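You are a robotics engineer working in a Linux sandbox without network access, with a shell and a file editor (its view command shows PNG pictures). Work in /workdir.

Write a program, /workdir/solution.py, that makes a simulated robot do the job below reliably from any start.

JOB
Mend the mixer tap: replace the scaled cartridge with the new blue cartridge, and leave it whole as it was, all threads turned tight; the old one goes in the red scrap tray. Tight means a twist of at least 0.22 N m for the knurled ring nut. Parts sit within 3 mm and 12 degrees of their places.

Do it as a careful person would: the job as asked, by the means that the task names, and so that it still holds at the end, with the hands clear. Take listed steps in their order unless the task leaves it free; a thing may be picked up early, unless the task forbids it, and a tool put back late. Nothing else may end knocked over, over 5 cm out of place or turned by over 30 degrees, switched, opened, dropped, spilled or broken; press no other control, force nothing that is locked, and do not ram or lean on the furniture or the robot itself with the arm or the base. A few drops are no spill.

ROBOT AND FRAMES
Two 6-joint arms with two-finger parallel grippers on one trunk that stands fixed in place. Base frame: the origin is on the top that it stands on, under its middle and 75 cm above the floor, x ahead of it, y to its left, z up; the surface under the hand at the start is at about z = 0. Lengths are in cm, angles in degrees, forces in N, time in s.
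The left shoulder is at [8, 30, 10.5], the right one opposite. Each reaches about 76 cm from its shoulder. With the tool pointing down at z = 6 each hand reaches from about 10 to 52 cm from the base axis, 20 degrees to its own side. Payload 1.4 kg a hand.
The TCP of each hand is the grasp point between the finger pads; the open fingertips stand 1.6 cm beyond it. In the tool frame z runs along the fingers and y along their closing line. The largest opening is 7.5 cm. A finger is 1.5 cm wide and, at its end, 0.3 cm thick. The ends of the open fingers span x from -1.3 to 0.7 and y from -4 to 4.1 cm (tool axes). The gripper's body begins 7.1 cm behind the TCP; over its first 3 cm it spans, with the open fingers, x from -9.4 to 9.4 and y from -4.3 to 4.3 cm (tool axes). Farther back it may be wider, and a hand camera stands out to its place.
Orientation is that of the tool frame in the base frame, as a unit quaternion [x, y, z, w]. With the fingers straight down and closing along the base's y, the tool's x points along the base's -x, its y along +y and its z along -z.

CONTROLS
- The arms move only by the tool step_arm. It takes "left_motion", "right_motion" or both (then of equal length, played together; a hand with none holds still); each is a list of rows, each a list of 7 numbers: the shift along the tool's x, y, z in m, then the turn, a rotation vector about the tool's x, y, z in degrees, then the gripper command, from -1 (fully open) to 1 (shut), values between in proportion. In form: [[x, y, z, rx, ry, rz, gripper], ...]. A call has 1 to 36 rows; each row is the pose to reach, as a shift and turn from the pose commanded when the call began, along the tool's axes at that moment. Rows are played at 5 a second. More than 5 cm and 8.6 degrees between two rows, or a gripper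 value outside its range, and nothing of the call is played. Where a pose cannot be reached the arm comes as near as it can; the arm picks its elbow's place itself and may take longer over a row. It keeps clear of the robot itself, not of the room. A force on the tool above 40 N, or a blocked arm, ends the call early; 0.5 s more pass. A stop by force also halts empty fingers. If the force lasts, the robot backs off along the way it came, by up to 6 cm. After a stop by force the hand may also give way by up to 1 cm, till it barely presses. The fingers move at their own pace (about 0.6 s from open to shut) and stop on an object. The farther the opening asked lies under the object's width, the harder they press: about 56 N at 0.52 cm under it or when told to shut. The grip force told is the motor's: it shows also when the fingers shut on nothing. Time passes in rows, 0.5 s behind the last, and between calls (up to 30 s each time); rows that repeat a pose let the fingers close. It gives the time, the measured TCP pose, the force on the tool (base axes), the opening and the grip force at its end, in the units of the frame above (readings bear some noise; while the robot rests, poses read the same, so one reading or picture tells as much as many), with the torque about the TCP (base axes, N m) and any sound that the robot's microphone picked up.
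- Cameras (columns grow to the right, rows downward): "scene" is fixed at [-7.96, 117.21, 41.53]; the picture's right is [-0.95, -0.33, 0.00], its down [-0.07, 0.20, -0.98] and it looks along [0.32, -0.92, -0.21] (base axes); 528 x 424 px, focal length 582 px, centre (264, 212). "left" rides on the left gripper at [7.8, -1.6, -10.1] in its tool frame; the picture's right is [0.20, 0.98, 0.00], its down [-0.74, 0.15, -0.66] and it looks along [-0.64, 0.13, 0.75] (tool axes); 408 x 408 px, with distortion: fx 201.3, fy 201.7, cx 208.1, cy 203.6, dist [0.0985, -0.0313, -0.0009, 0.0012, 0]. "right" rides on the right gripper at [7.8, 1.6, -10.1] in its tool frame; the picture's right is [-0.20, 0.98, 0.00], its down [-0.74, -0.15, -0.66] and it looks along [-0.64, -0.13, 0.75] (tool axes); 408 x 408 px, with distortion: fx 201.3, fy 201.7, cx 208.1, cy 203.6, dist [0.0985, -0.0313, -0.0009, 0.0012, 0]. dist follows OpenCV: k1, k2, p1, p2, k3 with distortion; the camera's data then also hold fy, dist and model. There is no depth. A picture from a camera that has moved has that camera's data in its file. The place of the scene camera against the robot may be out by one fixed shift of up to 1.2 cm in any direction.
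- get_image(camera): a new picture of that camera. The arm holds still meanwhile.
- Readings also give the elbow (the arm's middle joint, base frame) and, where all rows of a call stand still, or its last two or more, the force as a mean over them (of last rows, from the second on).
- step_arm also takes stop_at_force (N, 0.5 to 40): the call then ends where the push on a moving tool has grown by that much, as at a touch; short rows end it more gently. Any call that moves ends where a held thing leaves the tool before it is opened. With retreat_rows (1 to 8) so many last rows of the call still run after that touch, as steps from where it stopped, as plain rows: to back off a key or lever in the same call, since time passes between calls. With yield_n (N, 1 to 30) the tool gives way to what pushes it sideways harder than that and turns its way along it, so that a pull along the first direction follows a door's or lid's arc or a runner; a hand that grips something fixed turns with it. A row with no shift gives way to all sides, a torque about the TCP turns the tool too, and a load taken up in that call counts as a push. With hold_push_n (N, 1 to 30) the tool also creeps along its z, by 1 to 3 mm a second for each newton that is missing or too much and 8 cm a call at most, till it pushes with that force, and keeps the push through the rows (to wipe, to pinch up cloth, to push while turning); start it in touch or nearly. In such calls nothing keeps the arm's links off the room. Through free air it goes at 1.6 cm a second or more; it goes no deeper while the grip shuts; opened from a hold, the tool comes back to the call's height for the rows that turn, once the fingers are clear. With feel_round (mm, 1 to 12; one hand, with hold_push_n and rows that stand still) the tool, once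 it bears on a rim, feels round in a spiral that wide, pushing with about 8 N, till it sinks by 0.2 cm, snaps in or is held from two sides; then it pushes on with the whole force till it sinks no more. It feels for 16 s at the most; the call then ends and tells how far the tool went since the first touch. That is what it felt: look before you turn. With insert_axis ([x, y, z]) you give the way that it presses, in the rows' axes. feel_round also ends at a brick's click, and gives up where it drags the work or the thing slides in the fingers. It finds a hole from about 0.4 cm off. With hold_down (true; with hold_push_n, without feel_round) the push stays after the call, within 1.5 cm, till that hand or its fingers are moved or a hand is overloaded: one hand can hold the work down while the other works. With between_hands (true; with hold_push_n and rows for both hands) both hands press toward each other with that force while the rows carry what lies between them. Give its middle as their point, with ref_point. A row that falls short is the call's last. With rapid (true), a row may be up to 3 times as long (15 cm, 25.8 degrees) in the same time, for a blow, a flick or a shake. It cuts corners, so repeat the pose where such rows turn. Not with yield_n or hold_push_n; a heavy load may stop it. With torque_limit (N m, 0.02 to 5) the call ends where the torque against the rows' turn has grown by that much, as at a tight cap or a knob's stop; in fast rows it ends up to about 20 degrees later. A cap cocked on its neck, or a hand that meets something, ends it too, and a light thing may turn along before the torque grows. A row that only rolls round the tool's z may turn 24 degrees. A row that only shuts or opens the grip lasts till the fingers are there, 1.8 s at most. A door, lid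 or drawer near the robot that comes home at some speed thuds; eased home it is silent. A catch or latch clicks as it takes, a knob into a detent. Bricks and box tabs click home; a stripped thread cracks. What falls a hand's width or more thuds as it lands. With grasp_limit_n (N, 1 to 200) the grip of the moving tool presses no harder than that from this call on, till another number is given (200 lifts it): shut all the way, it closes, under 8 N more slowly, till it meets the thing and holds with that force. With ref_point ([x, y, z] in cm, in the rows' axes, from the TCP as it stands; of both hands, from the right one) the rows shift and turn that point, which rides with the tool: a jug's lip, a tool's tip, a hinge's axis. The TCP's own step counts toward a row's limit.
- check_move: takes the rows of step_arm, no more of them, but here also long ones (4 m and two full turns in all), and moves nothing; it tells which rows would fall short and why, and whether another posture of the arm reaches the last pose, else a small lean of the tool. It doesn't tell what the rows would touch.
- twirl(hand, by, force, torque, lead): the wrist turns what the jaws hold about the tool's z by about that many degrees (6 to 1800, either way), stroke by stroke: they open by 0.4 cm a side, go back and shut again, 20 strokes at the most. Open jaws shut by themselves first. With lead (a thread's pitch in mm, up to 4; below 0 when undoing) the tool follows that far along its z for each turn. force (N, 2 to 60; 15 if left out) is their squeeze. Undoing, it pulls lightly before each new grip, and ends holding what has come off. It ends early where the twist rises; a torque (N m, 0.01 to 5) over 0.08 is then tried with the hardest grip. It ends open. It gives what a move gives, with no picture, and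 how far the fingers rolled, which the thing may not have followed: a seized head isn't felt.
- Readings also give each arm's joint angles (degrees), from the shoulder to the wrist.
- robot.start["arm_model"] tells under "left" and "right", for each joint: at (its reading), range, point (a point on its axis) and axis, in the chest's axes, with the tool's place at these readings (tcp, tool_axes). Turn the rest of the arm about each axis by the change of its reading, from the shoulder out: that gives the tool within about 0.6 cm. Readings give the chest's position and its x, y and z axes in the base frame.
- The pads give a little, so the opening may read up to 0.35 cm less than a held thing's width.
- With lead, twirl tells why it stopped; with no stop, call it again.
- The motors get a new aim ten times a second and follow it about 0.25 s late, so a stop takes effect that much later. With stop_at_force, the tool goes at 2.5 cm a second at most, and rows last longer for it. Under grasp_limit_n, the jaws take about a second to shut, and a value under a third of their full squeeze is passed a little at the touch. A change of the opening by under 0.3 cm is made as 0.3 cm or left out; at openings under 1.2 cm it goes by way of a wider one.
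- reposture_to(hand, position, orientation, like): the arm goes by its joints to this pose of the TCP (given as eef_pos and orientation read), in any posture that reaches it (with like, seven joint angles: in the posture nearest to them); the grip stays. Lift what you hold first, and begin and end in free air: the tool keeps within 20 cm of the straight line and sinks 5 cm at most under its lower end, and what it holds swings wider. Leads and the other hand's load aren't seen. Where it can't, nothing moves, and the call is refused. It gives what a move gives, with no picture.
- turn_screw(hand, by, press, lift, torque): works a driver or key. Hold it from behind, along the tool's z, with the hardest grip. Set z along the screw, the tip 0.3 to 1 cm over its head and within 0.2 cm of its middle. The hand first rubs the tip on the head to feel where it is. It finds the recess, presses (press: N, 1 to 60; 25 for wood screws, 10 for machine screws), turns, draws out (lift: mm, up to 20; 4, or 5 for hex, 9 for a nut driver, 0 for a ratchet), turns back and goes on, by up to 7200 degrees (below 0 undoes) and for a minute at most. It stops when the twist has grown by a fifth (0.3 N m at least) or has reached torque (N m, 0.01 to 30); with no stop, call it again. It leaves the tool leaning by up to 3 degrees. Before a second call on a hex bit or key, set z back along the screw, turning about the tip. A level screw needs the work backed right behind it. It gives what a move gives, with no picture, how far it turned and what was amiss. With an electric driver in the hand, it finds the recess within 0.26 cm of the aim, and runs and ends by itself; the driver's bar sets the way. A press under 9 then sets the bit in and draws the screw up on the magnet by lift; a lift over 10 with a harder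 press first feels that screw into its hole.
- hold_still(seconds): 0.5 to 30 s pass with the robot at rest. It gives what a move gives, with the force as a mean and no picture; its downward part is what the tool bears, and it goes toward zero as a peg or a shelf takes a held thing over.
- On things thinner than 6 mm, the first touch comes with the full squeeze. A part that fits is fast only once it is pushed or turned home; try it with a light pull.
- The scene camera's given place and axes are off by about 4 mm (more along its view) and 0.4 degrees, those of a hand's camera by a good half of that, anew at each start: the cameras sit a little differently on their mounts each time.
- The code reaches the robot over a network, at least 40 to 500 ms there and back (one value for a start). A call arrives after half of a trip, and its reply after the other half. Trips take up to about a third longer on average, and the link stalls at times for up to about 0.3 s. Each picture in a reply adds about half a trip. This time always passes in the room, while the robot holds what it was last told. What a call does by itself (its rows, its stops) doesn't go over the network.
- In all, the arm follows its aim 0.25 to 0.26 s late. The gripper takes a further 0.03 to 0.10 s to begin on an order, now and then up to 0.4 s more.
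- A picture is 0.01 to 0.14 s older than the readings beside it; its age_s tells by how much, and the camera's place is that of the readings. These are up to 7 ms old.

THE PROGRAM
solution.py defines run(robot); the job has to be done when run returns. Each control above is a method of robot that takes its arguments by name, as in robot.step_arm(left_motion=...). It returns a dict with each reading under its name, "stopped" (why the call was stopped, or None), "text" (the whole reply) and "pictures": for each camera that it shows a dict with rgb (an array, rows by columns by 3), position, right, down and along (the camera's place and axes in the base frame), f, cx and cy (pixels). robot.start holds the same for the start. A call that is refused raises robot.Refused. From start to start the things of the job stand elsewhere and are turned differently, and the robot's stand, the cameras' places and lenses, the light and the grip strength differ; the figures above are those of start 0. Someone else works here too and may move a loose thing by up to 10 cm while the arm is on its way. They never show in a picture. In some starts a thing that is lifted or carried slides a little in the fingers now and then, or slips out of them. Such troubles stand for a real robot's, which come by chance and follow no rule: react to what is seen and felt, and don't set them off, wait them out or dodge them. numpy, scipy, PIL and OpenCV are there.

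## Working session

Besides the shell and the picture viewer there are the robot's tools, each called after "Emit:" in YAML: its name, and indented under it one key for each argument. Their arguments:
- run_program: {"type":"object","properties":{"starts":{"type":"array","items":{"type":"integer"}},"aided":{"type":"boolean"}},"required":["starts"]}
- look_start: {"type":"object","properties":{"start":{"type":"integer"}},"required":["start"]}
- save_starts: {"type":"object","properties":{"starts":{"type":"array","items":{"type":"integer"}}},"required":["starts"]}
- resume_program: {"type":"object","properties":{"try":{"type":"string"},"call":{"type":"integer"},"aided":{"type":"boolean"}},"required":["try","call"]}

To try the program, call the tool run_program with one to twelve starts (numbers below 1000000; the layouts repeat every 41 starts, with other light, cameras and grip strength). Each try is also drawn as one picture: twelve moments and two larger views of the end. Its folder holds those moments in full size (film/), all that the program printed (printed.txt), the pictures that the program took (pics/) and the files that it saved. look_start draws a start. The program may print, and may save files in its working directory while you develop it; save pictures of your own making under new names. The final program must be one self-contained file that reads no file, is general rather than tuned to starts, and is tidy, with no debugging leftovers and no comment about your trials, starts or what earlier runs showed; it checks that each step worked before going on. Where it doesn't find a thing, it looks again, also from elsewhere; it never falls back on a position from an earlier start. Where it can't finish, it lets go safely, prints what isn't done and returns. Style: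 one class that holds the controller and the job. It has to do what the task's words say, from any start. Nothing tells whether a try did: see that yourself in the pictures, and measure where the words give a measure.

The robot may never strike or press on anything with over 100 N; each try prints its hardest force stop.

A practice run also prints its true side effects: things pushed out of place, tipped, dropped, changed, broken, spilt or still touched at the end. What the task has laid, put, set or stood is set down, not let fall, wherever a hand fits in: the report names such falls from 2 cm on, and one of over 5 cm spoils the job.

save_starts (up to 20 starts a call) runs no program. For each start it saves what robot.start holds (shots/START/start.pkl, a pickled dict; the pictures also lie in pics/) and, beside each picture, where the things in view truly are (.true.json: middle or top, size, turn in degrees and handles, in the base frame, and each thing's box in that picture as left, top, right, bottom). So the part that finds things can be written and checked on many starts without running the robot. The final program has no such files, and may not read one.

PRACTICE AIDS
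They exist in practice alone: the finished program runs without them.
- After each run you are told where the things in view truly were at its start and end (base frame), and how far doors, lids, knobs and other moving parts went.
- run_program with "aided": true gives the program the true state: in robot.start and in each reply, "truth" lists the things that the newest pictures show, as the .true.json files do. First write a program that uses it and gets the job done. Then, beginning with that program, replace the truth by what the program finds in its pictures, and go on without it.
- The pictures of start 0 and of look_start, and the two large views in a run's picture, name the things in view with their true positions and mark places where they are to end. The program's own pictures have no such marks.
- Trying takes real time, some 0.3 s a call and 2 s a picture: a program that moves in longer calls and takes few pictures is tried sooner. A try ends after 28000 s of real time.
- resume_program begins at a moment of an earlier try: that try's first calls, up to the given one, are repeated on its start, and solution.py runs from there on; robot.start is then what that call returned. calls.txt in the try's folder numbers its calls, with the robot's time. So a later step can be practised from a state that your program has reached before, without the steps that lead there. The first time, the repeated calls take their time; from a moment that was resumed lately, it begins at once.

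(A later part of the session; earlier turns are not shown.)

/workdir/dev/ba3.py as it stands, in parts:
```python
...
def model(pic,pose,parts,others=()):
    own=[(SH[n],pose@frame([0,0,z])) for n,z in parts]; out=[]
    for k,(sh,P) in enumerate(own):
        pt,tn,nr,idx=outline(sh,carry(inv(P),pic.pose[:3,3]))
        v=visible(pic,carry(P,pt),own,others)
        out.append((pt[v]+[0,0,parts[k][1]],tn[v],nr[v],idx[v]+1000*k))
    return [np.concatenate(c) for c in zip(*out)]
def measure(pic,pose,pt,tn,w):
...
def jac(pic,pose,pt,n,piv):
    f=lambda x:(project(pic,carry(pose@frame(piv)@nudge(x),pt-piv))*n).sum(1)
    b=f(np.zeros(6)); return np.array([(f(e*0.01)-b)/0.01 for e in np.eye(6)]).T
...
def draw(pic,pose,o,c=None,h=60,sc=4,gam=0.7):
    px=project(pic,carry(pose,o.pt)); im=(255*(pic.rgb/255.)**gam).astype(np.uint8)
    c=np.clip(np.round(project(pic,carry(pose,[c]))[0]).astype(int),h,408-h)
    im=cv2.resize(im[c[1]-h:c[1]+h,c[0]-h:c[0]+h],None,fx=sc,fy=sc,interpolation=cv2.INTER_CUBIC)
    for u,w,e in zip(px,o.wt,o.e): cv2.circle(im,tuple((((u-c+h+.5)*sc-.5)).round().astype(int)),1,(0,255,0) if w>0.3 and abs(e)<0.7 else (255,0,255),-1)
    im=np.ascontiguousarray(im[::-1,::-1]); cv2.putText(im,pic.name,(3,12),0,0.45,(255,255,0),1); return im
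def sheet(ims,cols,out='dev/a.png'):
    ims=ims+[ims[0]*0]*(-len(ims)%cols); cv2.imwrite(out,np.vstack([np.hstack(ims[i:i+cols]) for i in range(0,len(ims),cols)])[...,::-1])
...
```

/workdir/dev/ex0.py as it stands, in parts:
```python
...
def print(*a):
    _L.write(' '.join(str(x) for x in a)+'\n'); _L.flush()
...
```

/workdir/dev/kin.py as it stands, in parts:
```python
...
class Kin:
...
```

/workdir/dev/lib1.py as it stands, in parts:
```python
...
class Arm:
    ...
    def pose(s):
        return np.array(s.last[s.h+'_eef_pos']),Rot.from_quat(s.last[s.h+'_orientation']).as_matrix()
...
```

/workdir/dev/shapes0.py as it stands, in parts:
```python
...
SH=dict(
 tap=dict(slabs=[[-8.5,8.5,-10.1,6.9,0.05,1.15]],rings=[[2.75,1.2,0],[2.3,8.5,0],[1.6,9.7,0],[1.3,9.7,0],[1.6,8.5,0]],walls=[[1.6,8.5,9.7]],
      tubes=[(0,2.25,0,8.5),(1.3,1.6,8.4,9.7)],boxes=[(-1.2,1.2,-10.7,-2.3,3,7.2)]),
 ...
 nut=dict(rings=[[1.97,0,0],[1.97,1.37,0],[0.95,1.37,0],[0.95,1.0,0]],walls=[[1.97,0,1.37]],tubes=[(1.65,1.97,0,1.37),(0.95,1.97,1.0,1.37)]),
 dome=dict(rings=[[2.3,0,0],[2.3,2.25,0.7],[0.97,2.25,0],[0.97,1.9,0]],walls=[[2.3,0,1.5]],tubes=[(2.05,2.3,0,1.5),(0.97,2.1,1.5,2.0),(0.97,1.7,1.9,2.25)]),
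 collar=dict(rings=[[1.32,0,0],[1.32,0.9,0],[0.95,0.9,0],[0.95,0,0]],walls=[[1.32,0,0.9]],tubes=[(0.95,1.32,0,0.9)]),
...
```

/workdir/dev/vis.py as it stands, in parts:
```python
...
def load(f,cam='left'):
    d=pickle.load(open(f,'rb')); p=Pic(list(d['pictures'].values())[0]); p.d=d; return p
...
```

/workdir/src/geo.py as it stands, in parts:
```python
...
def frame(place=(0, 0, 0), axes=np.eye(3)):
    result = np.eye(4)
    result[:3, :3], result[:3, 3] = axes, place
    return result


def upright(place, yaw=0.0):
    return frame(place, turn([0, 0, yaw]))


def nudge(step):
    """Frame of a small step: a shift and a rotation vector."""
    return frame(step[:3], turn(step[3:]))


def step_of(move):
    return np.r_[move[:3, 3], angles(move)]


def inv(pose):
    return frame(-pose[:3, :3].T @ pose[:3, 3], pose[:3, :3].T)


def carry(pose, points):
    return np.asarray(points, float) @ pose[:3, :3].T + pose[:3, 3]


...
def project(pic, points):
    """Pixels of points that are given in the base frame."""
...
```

View /workdir/dev/a.png

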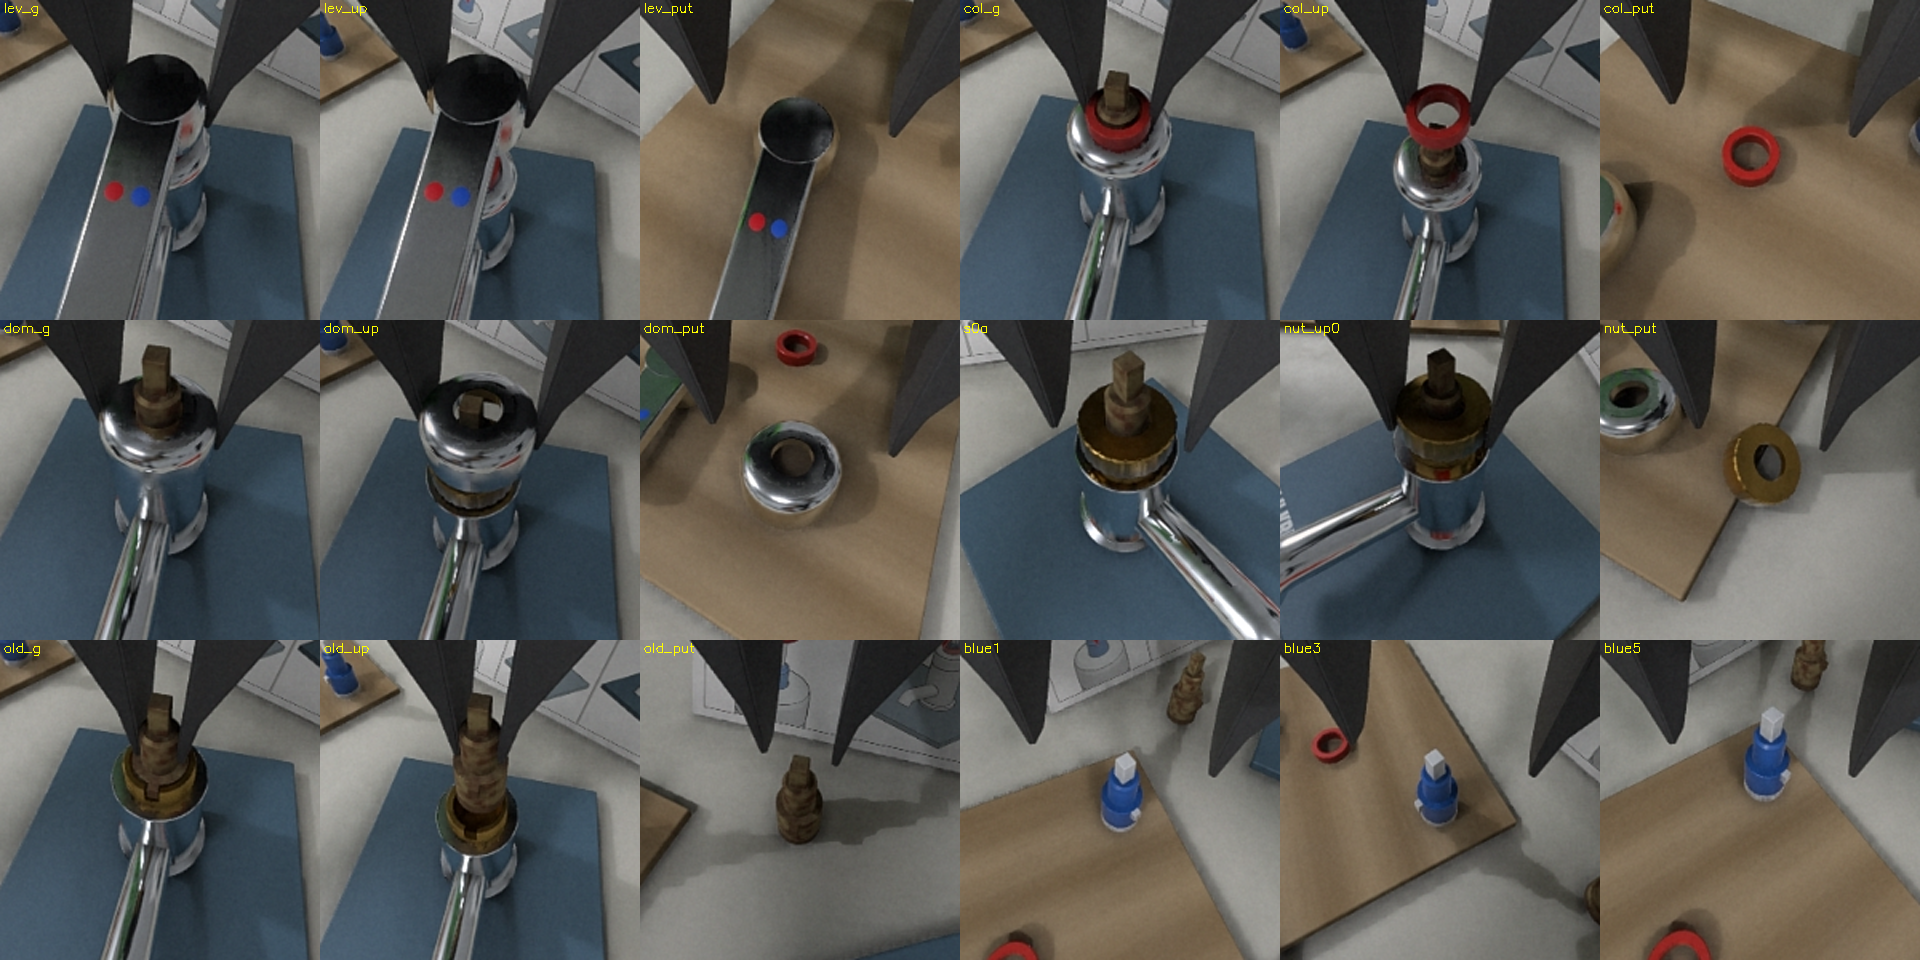

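```bash
cd /workdir && sed -i 's/dome=dict(rings=\[\[2.3,0,0\],\[2.3,2.25,0.7\]/dome=dict(rings=[[2.3,1.4,0],[2.3,2.25,0.7]/; s/s=0.45;/s=0.42;/; s/rings=\[\[2.75,1.2,0\]/rings=[[2.72,1.2,0]/' dev/shapes0.py && python3 dev/ba3.py && cat > dev/ba4.py <<'P'
import sys; sys.path[:0]=['dev','src']
from ba3 import *
from kin import Kin
D=pickle.load(open('dev/D.pkl','rb'))
K=Kin(pickle.load(open('shots/0/start.pkl','rb'))['arm_model']['left'])
def fk(q):
    p,R,J,P=K.fk(q); return frame(p,R)
Q=[np.array(d[0].rd['left_joint angles'])[[0,1,3,4,5,6]] for d in D]
M0=[inv(d[0].tool)@d[0].pose for d in D]
print(np.std([m[:3,3] for m in M0],0),M0[0])
piv=frame([0,0,10.])
def res(x,mode):
    out=[]
    for d,q,m in zip(D,Q,M0):
        p=d[0]; dq=x[:6].copy()
        if mode>=1:
            _,_,_,P=K.fk(q); tcp=p.tool[:3,3]; rad=lambda a:np.hypot(a[0]-6,a[1]-30)
            dq[1]+=x[18]*(rad(tcp)-30)/10; dq[2]+=x[19]*(rad(tcp)-rad(P[2])-18)/10; dq[3]+=x[20]*(rad(tcp)-rad(P[3])-4)/5
        tool=fk(q+dq)@inv(fk(q))@p.tool
        cam=tool@nudge(x[6:12])@m
        off=x[15:18] if p.name[0]!='t' else np.zeros(3)
        tap=upright([x[12]+off[0],x[13]+off[1],0],x[14]+off[2])
        e=step_of(inv(tap@piv)@cam@inv(p.pose)@d[1]@piv)
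        out.append(e)
    return np.array(out)
for mode in (0,1):
    x0=np.r_[np.zeros(12),32,15.8,-64,np.zeros(6)]
    sg=np.r_[[3]*6,.2,.2,.2,.3,.3,.3,.05,.05,.4,.1,.1,.5,2,2,2]
    r=least_squares(lambda x:np.r_[(res(x,mode)/[.05,.05,.05,.3,.3,.3]).ravel(),(x-x0)/sg],x0,loss='soft_l1')
    E=res(r.x,mode); print(mode,r.x,E.std(0))
for d,e,q in zip(D,E,Q): print(d[0].name,e,q)
P
python3 dev/ba4.py
```

```text
[0.02 0.05 0.02] [[ 0.21 -0.74 -0.64  7.7 ]
 [ 0.98  0.16  0.14 -1.76]
 [ 0.   -0.66  0.75 -9.98]
 [ 0.    0.    0.    1.  ]]
0 [ -0.7    0.3    0.34   2.92  -0.34   1.69   0.3    0.1   -0.25   0.04  -0.33  -0.03  30.97  15.83 -63.86   0.    -0.03  -0.04   0.     0.     0.  ] [0.06 0.09 0.07 0.49 0.19 0.17]
1 [ -0.96   0.99  -0.71   3.04  -0.33   1.75   0.33   0.1   -0.23   0.06  -0.33  -0.03  31.29  15.82 -63.54   0.01  -0.04  -0.03  -0.44   0.32  -0.05] [0.07 0.09 0.07 0.48 0.21 0.17]
tap00 [ 0.05 -0.01 -0.06  0.21 -0.01 -0.07] [20.3 -1.6 76.1 83.6 86.8 46.2]
tap01 [-0.1   0.03 -0.07  0.42  0.04  0.03] [18.   8.3 73.2 86.  88.3 44.8]
tap02 [-0.01 -0.15 -0.08  0.16  0.12 -0.22] [21.9 10.  80.6 86.3 89.  47.3]
tap03 [ 0.05 -0.12 -0.01  0.19 -0.03 -0.09] [26.1  5.9 86.  85.7 89.2 51.4]
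tap04 [-0.1  -0.02 -0.03  0.41 -0.26  0.07] [25.6 18.7 69.4 86.5 89.6 12.4]
tap05 [-0.01 -0.12 -0.02  0.07 -0.07 -0.14] [26.9 13.7 76.3 86.8 89.5 12.5]
tap06 [ 0.09 -0.07  0.03  0.04 -0.59 -0.31] [ 31.7  13.2  76.9  86.9  89.8 -21.5]
tap08 [ 0.1  -0.01  0.07  0.21  0.13 -0.18] [ 35.9   8.5  82.8  86.   89.8 -57.2]
tap09 [-0.03  0.05 -0.05 -0.04 -0.49  0.09] [ 31.9  12.7  77.4  86.6  89.8 -22.8]
tap10 [-0.08 -0.   -0.03  0.04 -0.12  0.24] [26.8 13.8 76.3 86.8 89.8 12.1]
tap11 [ 0.02  0.24  0.07 -1.34 -0.06  0.31] [22.  10.1 81.1 86.4 89.8 47.4]
tap12 [-0.08 -0.01 -0.12  0.17  0.29  0.28] [19.8  3.9 88.2 85.4 89.8 85.2]
tap13 [-0.04  0.05 -0.01  0.24  0.12  0.05] [12.6 -5.1 85.9 82.2 87.3 79.5]
tap14 [ 0.03  0.3   0.06 -2.22  0.19  0.22] [21.7 10.  81.1 85.7 89.  48.4]
nolev0 [-0.05  0.16  0.17 -1.06 -0.32  0.11] [24.4 10.7 82.4 85.2 89.5 48. ]
nolev1 [ 0.04 -0.09 -0.02  0.19  0.12 -0.1 ] [28.1 15.2 79.1 84.  89.6  7.8]
nolev2 [ 0.04 -0.08  0.11  0.18  0.07 -0.09] [ 33.6  13.9  81.   83.5  89.7 -31.7]
nolev3 [-0.05  0.02  0.09  0.15  0.22  0.05] [ 33.5   8.5  85.5  84.   89.8 -61.6]
nolev4 [-0.01  0.05 -0.02  0.04  0.23  0.11] [29.5  6.7 91.9 80.  89.8 -7.3]
nolev5 [ 0.05  0.01  0.1  -0.69 -0.06  0.03] [28.7  5.9 92.9 79.5 89.7 52. ]
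c0 [ 0.01 -0.11  0.03 -0.09 -0.01 -0.18] [23.2 11.6 86.  80.4 89.7 47.4]
c1 [ 0.07  0.18  0.06 -1.03  0.38  0.33] [23.  10.7 92.4 74.2 89.7 46.4]
nocol0 [-0.13  0.04  0.04  0.03 -0.26  0.09] [24.7  9.9 83.3 84.9 89.5 48.5]
nocol1 [ 0.05 -0.07 -0.03  0.06  0.07 -0.14] [28.2 14.3 79.9 83.6 89.6  7.9]
nocol2 [ 0.12 -0.04 -0.02  0.09 -0.28 -0.39] [ 33.6  12.9  81.8  83.1  89.7 -31.6]
nocol3 [-0.03  0.06  0.08  0.15  0.22  0.07] [ 33.5   7.2  86.6  83.6  89.8 -61.9]
nocol4 [-0.02  0.06 -0.01 -0.12  0.11  0.09] [29.4  5.5 93.2 79.3 89.7 -7.5]
nocol5 [-0.06  0.13  0.08 -0.83 -0.3   0.3 ] [28.4  5.2 93.6 79.  89.6 51.6]
d0 [-0.    0.05  0.1  -0.59 -0.16 -0.02] [23.1 10.9 89.2 77.8 89.7 47.4]
d1 [-0.1   0.12  0.03 -0.83 -0.29  0.27] [23.  11.6 96.4 69.8 89.7 47. ]
nodom0 [-0.09 -0.07 -0.03  0.25 -0.11 -0.17] [24.   9.4 84.  84.4 89.2 47.7]
nodom1 [-0.   -0.08 -0.06 -0.01 -0.11 -0.19] [27.9 13.5 80.8 82.9 89.5  7.6]
nodom2 [ 0.19 -0.03 -0.08  0.06 -0.17 -0.12] [ 33.6  12.3  82.9  82.6  89.6 -31.6]
nodom3 [-0.02  0.09  0.06 -0.02  0.13  0.09] [ 33.4   6.6  87.7  82.9  89.7 -61.7]
nodom4 [-0.01  0.08  0.01 -0.08  0.1   0.07] [29.2  4.9 94.2 78.8 89.7 -7.7]
nodom5 [-0.01 -0.02 -0.07 -0.11  0.15  0.04] [28.3  4.3 94.6 78.6 89.6 51.6]
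nonut0 [ 0.05 -0.05  0.03 -0.11  0.09 -0.08] [27.   9.  84.7 83.5 90.9 50.2]
nonut1 [ 0.05 -0.05 -0.07 -0.12 -0.05 -0.26] [30.5 13.6 80.9 82.7 91.3 10.1]
nonut2 [ 0.09  0.04 -0.04  0.02 -0.24 -0.26] [ 36.3  12.6  82.7  82.2  91.6 -29. ]
nonut3 [-0.03  0.03  0.08  0.07  0.11  0.07] [ 36.3   6.8  87.6  82.7  91.6 -59.1]
nonut4 [ 0.05  0.07  0.01 -0.21  0.2   0.08] [32.1  4.9 94.  78.4 91.6 -5. ]
nonut5 [ 0.05  0.03 -0.1  -0.22  0.34  0.13] [31.2  4.5 94.6 78.2 91.5 54.3]
o0 [ 0.01 -0.05 -0.1  -0.2   0.15  0.04] [25.5  9.6 88.4 78.8 91.5 49.6]
o1 [-0.06 -0.01 -0.   -0.25 -0.11  0.03] [23.5 11.  93.4 73.3 89.4 47.1]
empty0 [-0.   -0.03  0.02 -0.02  0.12 -0.03] [24.1  9.1 91.1 77.7 89.6 47.3]
empty1 [-0.04 -0.07 -0.06  0.05 -0.22 -0.21] [28.1 13.4 87.8 76.  89.7  7.6]
empty2 [ 0.17 -0.09 -0.11 -0.04 -0.21 -0.17] [ 33.7  12.5  89.3  76.1  89.8 -31.7]
empty3 [-0.08  0.02  0.05  0.09 -0.26  0.18] [ 33.2   6.6  94.2  76.4  89.9 -62.4]
empty4 [-0.02 -0.03  0.02  0.18 -0.07  0.01] [ 29.4   5.6 100.   72.2  90.   -7.8]
empty5 [-0.   -0.15  0.01  0.54 -0.08  0.09] [ 28.5   5.  100.6  72.   89.8  51.6]
```

```bash
cd /workdir && cat > dev/ba5.py <<'P'
import sys; sys.path[:0]=['dev','src']
from ba3 import *
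from kin import Kin
D=pickle.load(open('dev/D.pkl','rb'))
K=Kin(pickle.load(open('shots/0/start.pkl','rb'))['arm_model']['left'])
def fk(q):
    p,R,J,P=K.fk(q); return frame(p,R)
Q=[np.array(d[0].rd['left_joint angles'])[[0,1,3,4,5,6]] for d in D]
M0=[inv(d[0].tool)@d[0].pose for d in D]
Mm=frame(np.mean([m[:3,3] for m in M0],0),Rotation.from_matrix([m[:3,:3] for m in M0]).mean().as_matrix())
piv=np.array([0,0,10.])
x=np.r_[-0.7,0.3,0.34,2.92,-0.34,1.69,np.zeros(6),31,15.8,-63.9,0,0,0]
x0=np.r_[np.zeros(12),32,15.8,-64,0,0,0]; sg=np.r_[[3]*6,.2,.2,.2,.3,.3,.3,1,1,1,.1,.1,.5]
def rel(x,i):
    p=D[i][0]; q=Q[i]
    cam=fk(q+x[:6])@inv(fk(q))@p.tool@Mm@nudge(x[6:12])
    off=x[15:18] if p.name[0]!='t' else np.zeros(3)
    return p.pose@inv(cam)@upright([x[12]+off[0],x[13]+off[1],0],x[14]+off[2])
dl=np.zeros((len(D),6)); ds=np.array([.04,.04,.04,.12,.12,.12])
dim={}; intr=np.zeros(4)
for d in D: d[0].f0=d[0].focal.copy(); d[0].c0=d[0].centre.copy(); d[0].d0=d[0].dist.copy()
def setintr(p,v):
    p.focal=p.f0*(1+v[0]/100); p.centre=p.c0+v[1:3]; p.dist=p.d0+[v[3]/100,0,0,0,0]
USEI=float(sys.argv[1]) if len(sys.argv)>1 else 1e-4
for it,w in enumerate([3,2,2,1.5,1.5,1.5,1.5]):
    rows=[]
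    for i,d in enumerate(D):
        p=d[0]; setintr(p,intr); P=rel(x,i)@frame(piv)@nudge(dl[i])@frame(-piv)
        pt,tn,nr,idx=model(p,P,d[2])
        keys=[(d[2][k//1000][0],k%1000) for k in idx]
        keys=[(k[0],k[1],int(q[2]>0.5)) if k[0]=='tap' and k[1]>=200 else k for k,q in zip(keys,pt)]
        nr=nr.copy()
        for j,k in enumerate(keys):
            if k[0]=='cartridge' and k[1]>=208: nr[j]=np.sign(pt[j])*[1,1,0]
        dd=np.array([dim.setdefault(k,np.zeros(2)) for k in keys])
        pt=pt+nr*dd[:,:1]+np.array([0,0,1.])*dd[:,1:]
        q,n,wt=measure(p,P,pt,tn,w); J=jac(p,P,pt,n,piv)
        f=lambda pt:(project(p,carry(P,pt))*n).sum(1); b=f(pt)
        Jd=np.c_[(f(pt+.01*nr)-b)/.01,(f(pt+[0,0,.01])-b)/.01]
        Ji=[]
        for e in np.eye(4): setintr(p,intr+e*.1); Ji.append((f(pt)-b)/.1)
        setintr(p,intr)
        B=np.array([step_of(frame(-piv)@inv(rel(x,i))@rel(x+e*.01,i)@frame(piv))/.01 for e in np.eye(len(x))]).T
        rows.append((keys,J,J@B,Jd,np.array(Ji).T,(q*n).sum(1)-b,wt))
        d[1]=P; d[3]=SimpleNamespace(pt=pt,wt=wt,e=rows[-1][5])
    names=sorted(dim); ix={k:j for j,k in enumerate(names)}
    nx=len(x); nd=2*len(names); N=nx+4+nd+6*len(D)
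    cur=np.r_[x-x0,intr,np.concatenate([dim[k] for k in names]),dl.ravel()]
    S=np.r_[sg,np.array([1,2,2,1])*USEI,np.concatenate([[.01,.15] if k[0]=='tap' and k[1]>=200 and k[1]%2 else [.1,.15] for k in names]),np.tile(ds,len(D))]
    dx=np.zeros(N)
    for inner in range(4):
        A=np.diag(S**-2.); g=-cur/S**2
        for i,(keys,J,Jx,Jd,Ji,e0,wt) in enumerate(rows):
            F=np.zeros((len(e0),N)); F[:,:nx]=Jx; F[:,nx:nx+4]=Ji; F[:,nx+4+nd+6*i:nx+4+nd+6*i+6]=J
            c=np.array([nx+4+2*ix[k] for k in keys]); r=np.arange(len(c)); F[r,c]=Jd[:,0]; F[r,c+1]=Jd[:,1]
            e=e0-F@dx; s=max(.3,w/5); W=wt/(1+(e/s/1.5)**2)**2/s**2/6
            A+=(F.T*W)@F; g+=(F.T*W)@e0
        dx=np.linalg.solve(A,g)
    x+=dx[:nx]; intr+=dx[nx:nx+4]; dl+=dx[nx+4+nd:].reshape(-1,6)
    for k in names: dim[k]=dim[k]+dx[nx+4+2*ix[k]:][:2]
    print(it,x,intr,dl.std(0),np.median(np.abs(np.concatenate([r[5] for r in rows]))))
C=np.sqrt(np.diag(np.linalg.inv(A)))
for k in names:
    e=np.concatenate([r[5][[kk==k for kk in r[0]]] for r in rows]); wt=np.concatenate([r[6][[kk==k for kk in r[0]]] for r in rows])
    if len(e): print(k,dim[k],C[nx+4+2*ix[k]:][:2],len(e),'good %.2f'%np.mean((np.abs(e)<.5)&(wt>.3)),'wt %.2f'%wt.mean())
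pickle.dump((D,x,Mm),open('dev/D5.pkl','wb'))
for d,e in zip(D,dl): print(d[0].name,e) if np.abs(e/ds).max()>2.5 else None
sheet([draw(d[0],d[1],d[3],[0,0,7.5 if d[0].name[0]!='t' else 10],h=55) for d in D if d[0].name in('tap02','tap06','nolev2','d0','nodom2','nonut2','empty0','empty4')],4)
P
time python3 dev/ba5.py 1 | head -7; python3 dev/ba5.py
```

```text
0 [ -0.62  -0.41   1.08   2.52  -0.08   2.05  -0.01  -0.01   0.04   0.08   0.28   0.22  30.89  15.88 -63.83  -0.01  -0.     0.08] [-1.16  0.47 -0.5   0.28] [0.02 0.02 0.02 0.06 0.06 0.04] 0.9367889359073303
1 [ -0.7   -0.62   1.26   2.53  -0.17   1.92   0.01  -0.06   0.01   0.14   0.25   0.18  30.8   15.92 -63.83  -0.01  -0.01   0.07] [-1.06  0.43 -1.02  0.29] [0.03 0.03 0.02 0.07 0.07 0.06] 0.4075033461183182
2 [ -0.84  -0.6    1.21   2.66  -0.27   1.72   0.04  -0.11   0.     0.08   0.19   0.11  30.76  15.97 -63.86  -0.01  -0.02   0.07] [-1.02  0.37 -1.14  0.34] [0.04 0.04 0.02 0.06 0.06 0.06] 0.3173586980675793
3 [ -0.91  -0.58   1.16   2.73  -0.3    1.6    0.06  -0.13  -0.01   0.05   0.13   0.05  30.75  16.01 -63.88  -0.02  -0.03   0.07] [-0.91  0.23 -1.04  0.27] [0.04 0.04 0.02 0.06 0.06 0.08] 0.2432394732291101
4 [ -0.94  -0.57   1.12   2.77  -0.3    1.54   0.07  -0.13  -0.02   0.05   0.1    0.02  30.75  16.03 -63.9   -0.02  -0.03   0.06] [-0.83  0.16 -1.02  0.25] [0.05 0.05 0.02 0.06 0.06 0.08] 0.19749058449292534
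5 [ -0.95  -0.56   1.09   2.79  -0.3    1.51   0.07  -0.14  -0.02   0.05   0.09   0.01  30.76  16.03 -63.9   -0.02  -0.03   0.06] [-0.78  0.13 -0.99  0.24] [0.05 0.05 0.02 0.06 0.05 0.08] 0.1850089707348559
6 [ -0.95  -0.54   1.06   2.8   -0.31   1.51   0.07  -0.14  -0.03   0.04   0.09   0.    30.76  16.03 -63.9   -0.02  -0.03   0.06] [-0.74  0.11 -0.96  0.23] [0.05 0.05 0.02 0.06 0.05 0.08] 0.18058244623540531
0 [ -0.65  -0.39   0.9    2.64  -0.06   1.99  -0.03  -0.03  -0.13   0.02   0.21   0.17  30.92  15.89 -63.84  -0.01  -0.01   0.11] [-0.  0.  0.  0.] [0.02 0.02 0.02 0.06 0.06 0.04] 0.9367889359073303
1 [ -0.75  -0.61   1.07   2.68  -0.15   1.84  -0.01  -0.08  -0.16  -0.05   0.17   0.12  30.82  15.94 -63.86  -0.01  -0.02   0.08] [-0.  0. -0.  0.] [0.04 0.03 0.02 0.06 0.07 0.06] 0.40714440732458
2 [ -0.89  -0.61   1.05   2.8   -0.25   1.65   0.03  -0.13  -0.17  -0.14   0.12   0.06  30.77  16.   -63.88  -0.01  -0.02   0.09] [-0.  0.  0.  0.] [0.04 0.04 0.02 0.05 0.06 0.06] 0.3137811646900559
3 [ -0.94  -0.58   1.02   2.83  -0.27   1.57   0.05  -0.13  -0.17  -0.14   0.09   0.01  30.77  16.02 -63.9   -0.01  -0.03   0.09] [-0. -0.  0.  0.] [0.04 0.04 0.02 0.06 0.06 0.08] 0.2452218043611083
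4 [ -0.95  -0.56   0.99   2.87  -0.28   1.53   0.06  -0.14  -0.17  -0.15   0.07  -0.    30.76  16.03 -63.9   -0.02  -0.03   0.09] [-0. -0.  0.  0.] [0.05 0.04 0.02 0.06 0.05 0.08] 0.2001235671143462
5 [ -0.95  -0.53   0.94   2.89  -0.3    1.53   0.06  -0.14  -0.17  -0.15   0.07  -0.01  30.77  16.02 -63.9   -0.02  -0.03   0.08] [-0. -0.  0.  0.] [0.05 0.05 0.02 0.06 0.05 0.08] 0.18773406395314396
6 [ -0.92  -0.51   0.91   2.9   -0.3    1.56   0.07  -0.14  -0.17  -0.15   0.07  -0.01  30.78  16.01 -63.89  -0.03  -0.03   0.07] [-0. -0.  0.  0.] [0.05 0.05 0.02 0.06 0.05 0.08] 0.18152780039429217
('cartridge', np.int64(2)) [-0.01 -0.04] [0.01 0.03] 233 good 0.91 wt 0.89
('cartridge', np.int64(3)) [0.04 0.03] [0.01 0.04] 264 good 0.63 wt 0.67
('cartridge', np.int64(4)) [-0.08 -0.02] [0.   0.03] 699 good 0.72 wt 0.87
('cartridge', np.int64(100)) [-0.01 -0.  ] [0.01 0.15] 73 good 0.51 wt 0.91
('cartridge', np.int64(101)) [0.05 0.  ] [0.   0.15] 598 good 0.66 wt 0.85
('cartridge', np.int64(200)) [-0.04  0.01] [0.01 0.03] 150 good 0.53 wt 0.70
('cartridge', np.int64(201)) [ 0.01 -0.04] [0.01 0.03] 150 good 0.74 wt 0.93
('cartridge', np.int64(202)) [-0.01  0.  ] [0.02 0.03] 150 good 0.83 wt 0.91
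('cartridge', np.int64(203)) [-0.02 -0.06] [0.01 0.03] 150 good 0.77 wt 0.78
('cartridge', np.int64(204)) [-0.04 -0.07] [0.02 0.04] 130 good 0.82 wt 0.70
('cartridge', np.int64(205)) [-0.12  0.03] [0.02 0.13] 70 good 0.69 wt 0.73
('cartridge', np.int64(206)) [-0.02 -0.02] [0.03 0.12] 23 good 0.09 wt 0.63
('cartridge', np.int64(207)) [-0. -0.] [0.02 0.04] 91 good 0.89 wt 0.88
('cartridge', np.int64(208)) [ 0.1 -0. ] [0.01 0.15] 240 good 0.47 wt 0.82
('cartridge', np.int64(209)) [-0.04 -0.  ] [0.01 0.15] 212 good 0.74 wt 0.81
('cartridge', np.int64(210)) [-0.03  0.  ] [0.01 0.15] 150 good 0.84 wt 0.91
('cartridge', np.int64(211)) [ 0.11 -0.  ] [0.01 0.15] 142 good 0.27 wt 0.75
('collar', np.int64(0)) [0.02 0.09] [0.01 0.04] 169 good 0.73 wt 0.86
('collar', np.int64(1)) [ 0.04 -0.02] [0.01 0.03] 271 good 0.70 wt 0.89
('collar', np.int64(2)) [-0.03 -0.05] [0.01 0.03] 206 good 0.74 wt 0.93
('collar', np.int64(3)) [0.01 0.01] [0.03 0.12] 37 good 0.57 wt 0.83
('collar', np.int64(100)) [ 0.03 -0.  ] [0.01 0.15] 64 good 0.58 wt 0.95
('dome', np.int64(0)) [0.02 0.26] [0.   0.03] 1004 good 0.82 wt 0.94
('dome', np.int64(1)) [ 0.03 -0.09] [0.01 0.03] 597 good 0.72 wt 0.92
('dome', np.int64(2)) [-0.04  0.05] [0.01 0.03] 214 good 0.71 wt 0.81
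('dome', np.int64(3)) [-0.02  0.1 ] [0.02 0.09] 89 good 0.52 wt 0.85
('dome', np.int64(100)) [-0.01  0.  ] [0.01 0.15] 388 good 0.73 wt 0.95
('lever', np.int64(0)) [0.02 0.14] [0.01 0.05] 220 good 0.53 wt 0.86
('lever', np.int64(1)) [-0.01 -0.05] [0.   0.03] 616 good 0.85 wt 0.91
('lever', np.int64(100)) [ 0.01 -0.  ] [0.01 0.15] 155 good 0.61 wt 0.92
('lever', np.int64(200)) [-0.03  0.01] [0.01 0.03] 246 good 0.59 wt 0.97
('lever', np.int64(201)) [ 0.04 -0.06] [0.01 0.06] 70 good 0.61 wt 0.90
('lever', np.int64(202)) [ 0.05 -0.06] [0.01 0.04] 246 good 0.48 wt 0.90
('nut', np.int64(0)) [0.04 0.1 ] [0.01 0.04] 176 good 0.81 wt 0.93
('nut', np.int64(1)) [ 0.02 -0.09] [0.01 0.03] 271 good 0.68 wt 0.91
('nut', np.int64(2)) [0.02 0.07] [0.01 0.04] 202 good 0.63 wt 0.76
('nut', np.int64(3)) [0.03 0.1 ] [0.02 0.09] 85 good 0.55 wt 0.77
('nut', np.int64(100)) [ 0.05 -0.  ] [0.01 0.15] 84 good 0.68 wt 0.88
('tap', np.int64(0)) [-0.01  0.41] [0.   0.03] 1341 good 0.92 wt 0.92
('tap', np.int64(1)) [-0.06  0.06] [0.   0.03] 1553 good 0.50 wt 0.75
('tap', np.int64(2)) [-0.02  0.01] [0.   0.03] 547 good 0.80 wt 0.91
('tap', np.int64(3)) [-0.03 -0.04] [0.01 0.03] 474 good 0.65 wt 0.90
('tap', np.int64(4)) [0.06 0.04] [0.01 0.04] 314 good 0.65 wt 0.83
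('tap', np.int64(100)) [ 0.06 -0.  ] [0.01 0.15] 140 good 0.80 wt 0.90
('tap', np.int64(200), 0) [-0.12  0.11] [0.02 0.14] 208 good 1.00 wt 0.89
('tap', np.int64(200), 1) [-0.08 -0.06] [0.01 0.04] 751 good 1.00 wt 0.94
('tap', np.int64(201), 1) [ 0.01 -0.02] [0.01 0.03] 1714 good 0.67 wt 0.90
('tap', np.int64(202), 1) [ 0.13 -0.13] [0.01 0.04] 1643 good 0.95 wt 0.93
('tap', np.int64(203), 0) [-0.01  0.12] [0.01 0.14] 472 good 0.82 wt 0.72
('tap', np.int64(203), 1) [ 0.01 -0.1 ] [0.01 0.03] 1443 good 0.94 wt 0.84
tap02 [ 0.02 -0.1  -0.05 -0.03  0.04 -0.03]
real	0m12.820s
user	0m15.336s
sys	0m0.628s
```

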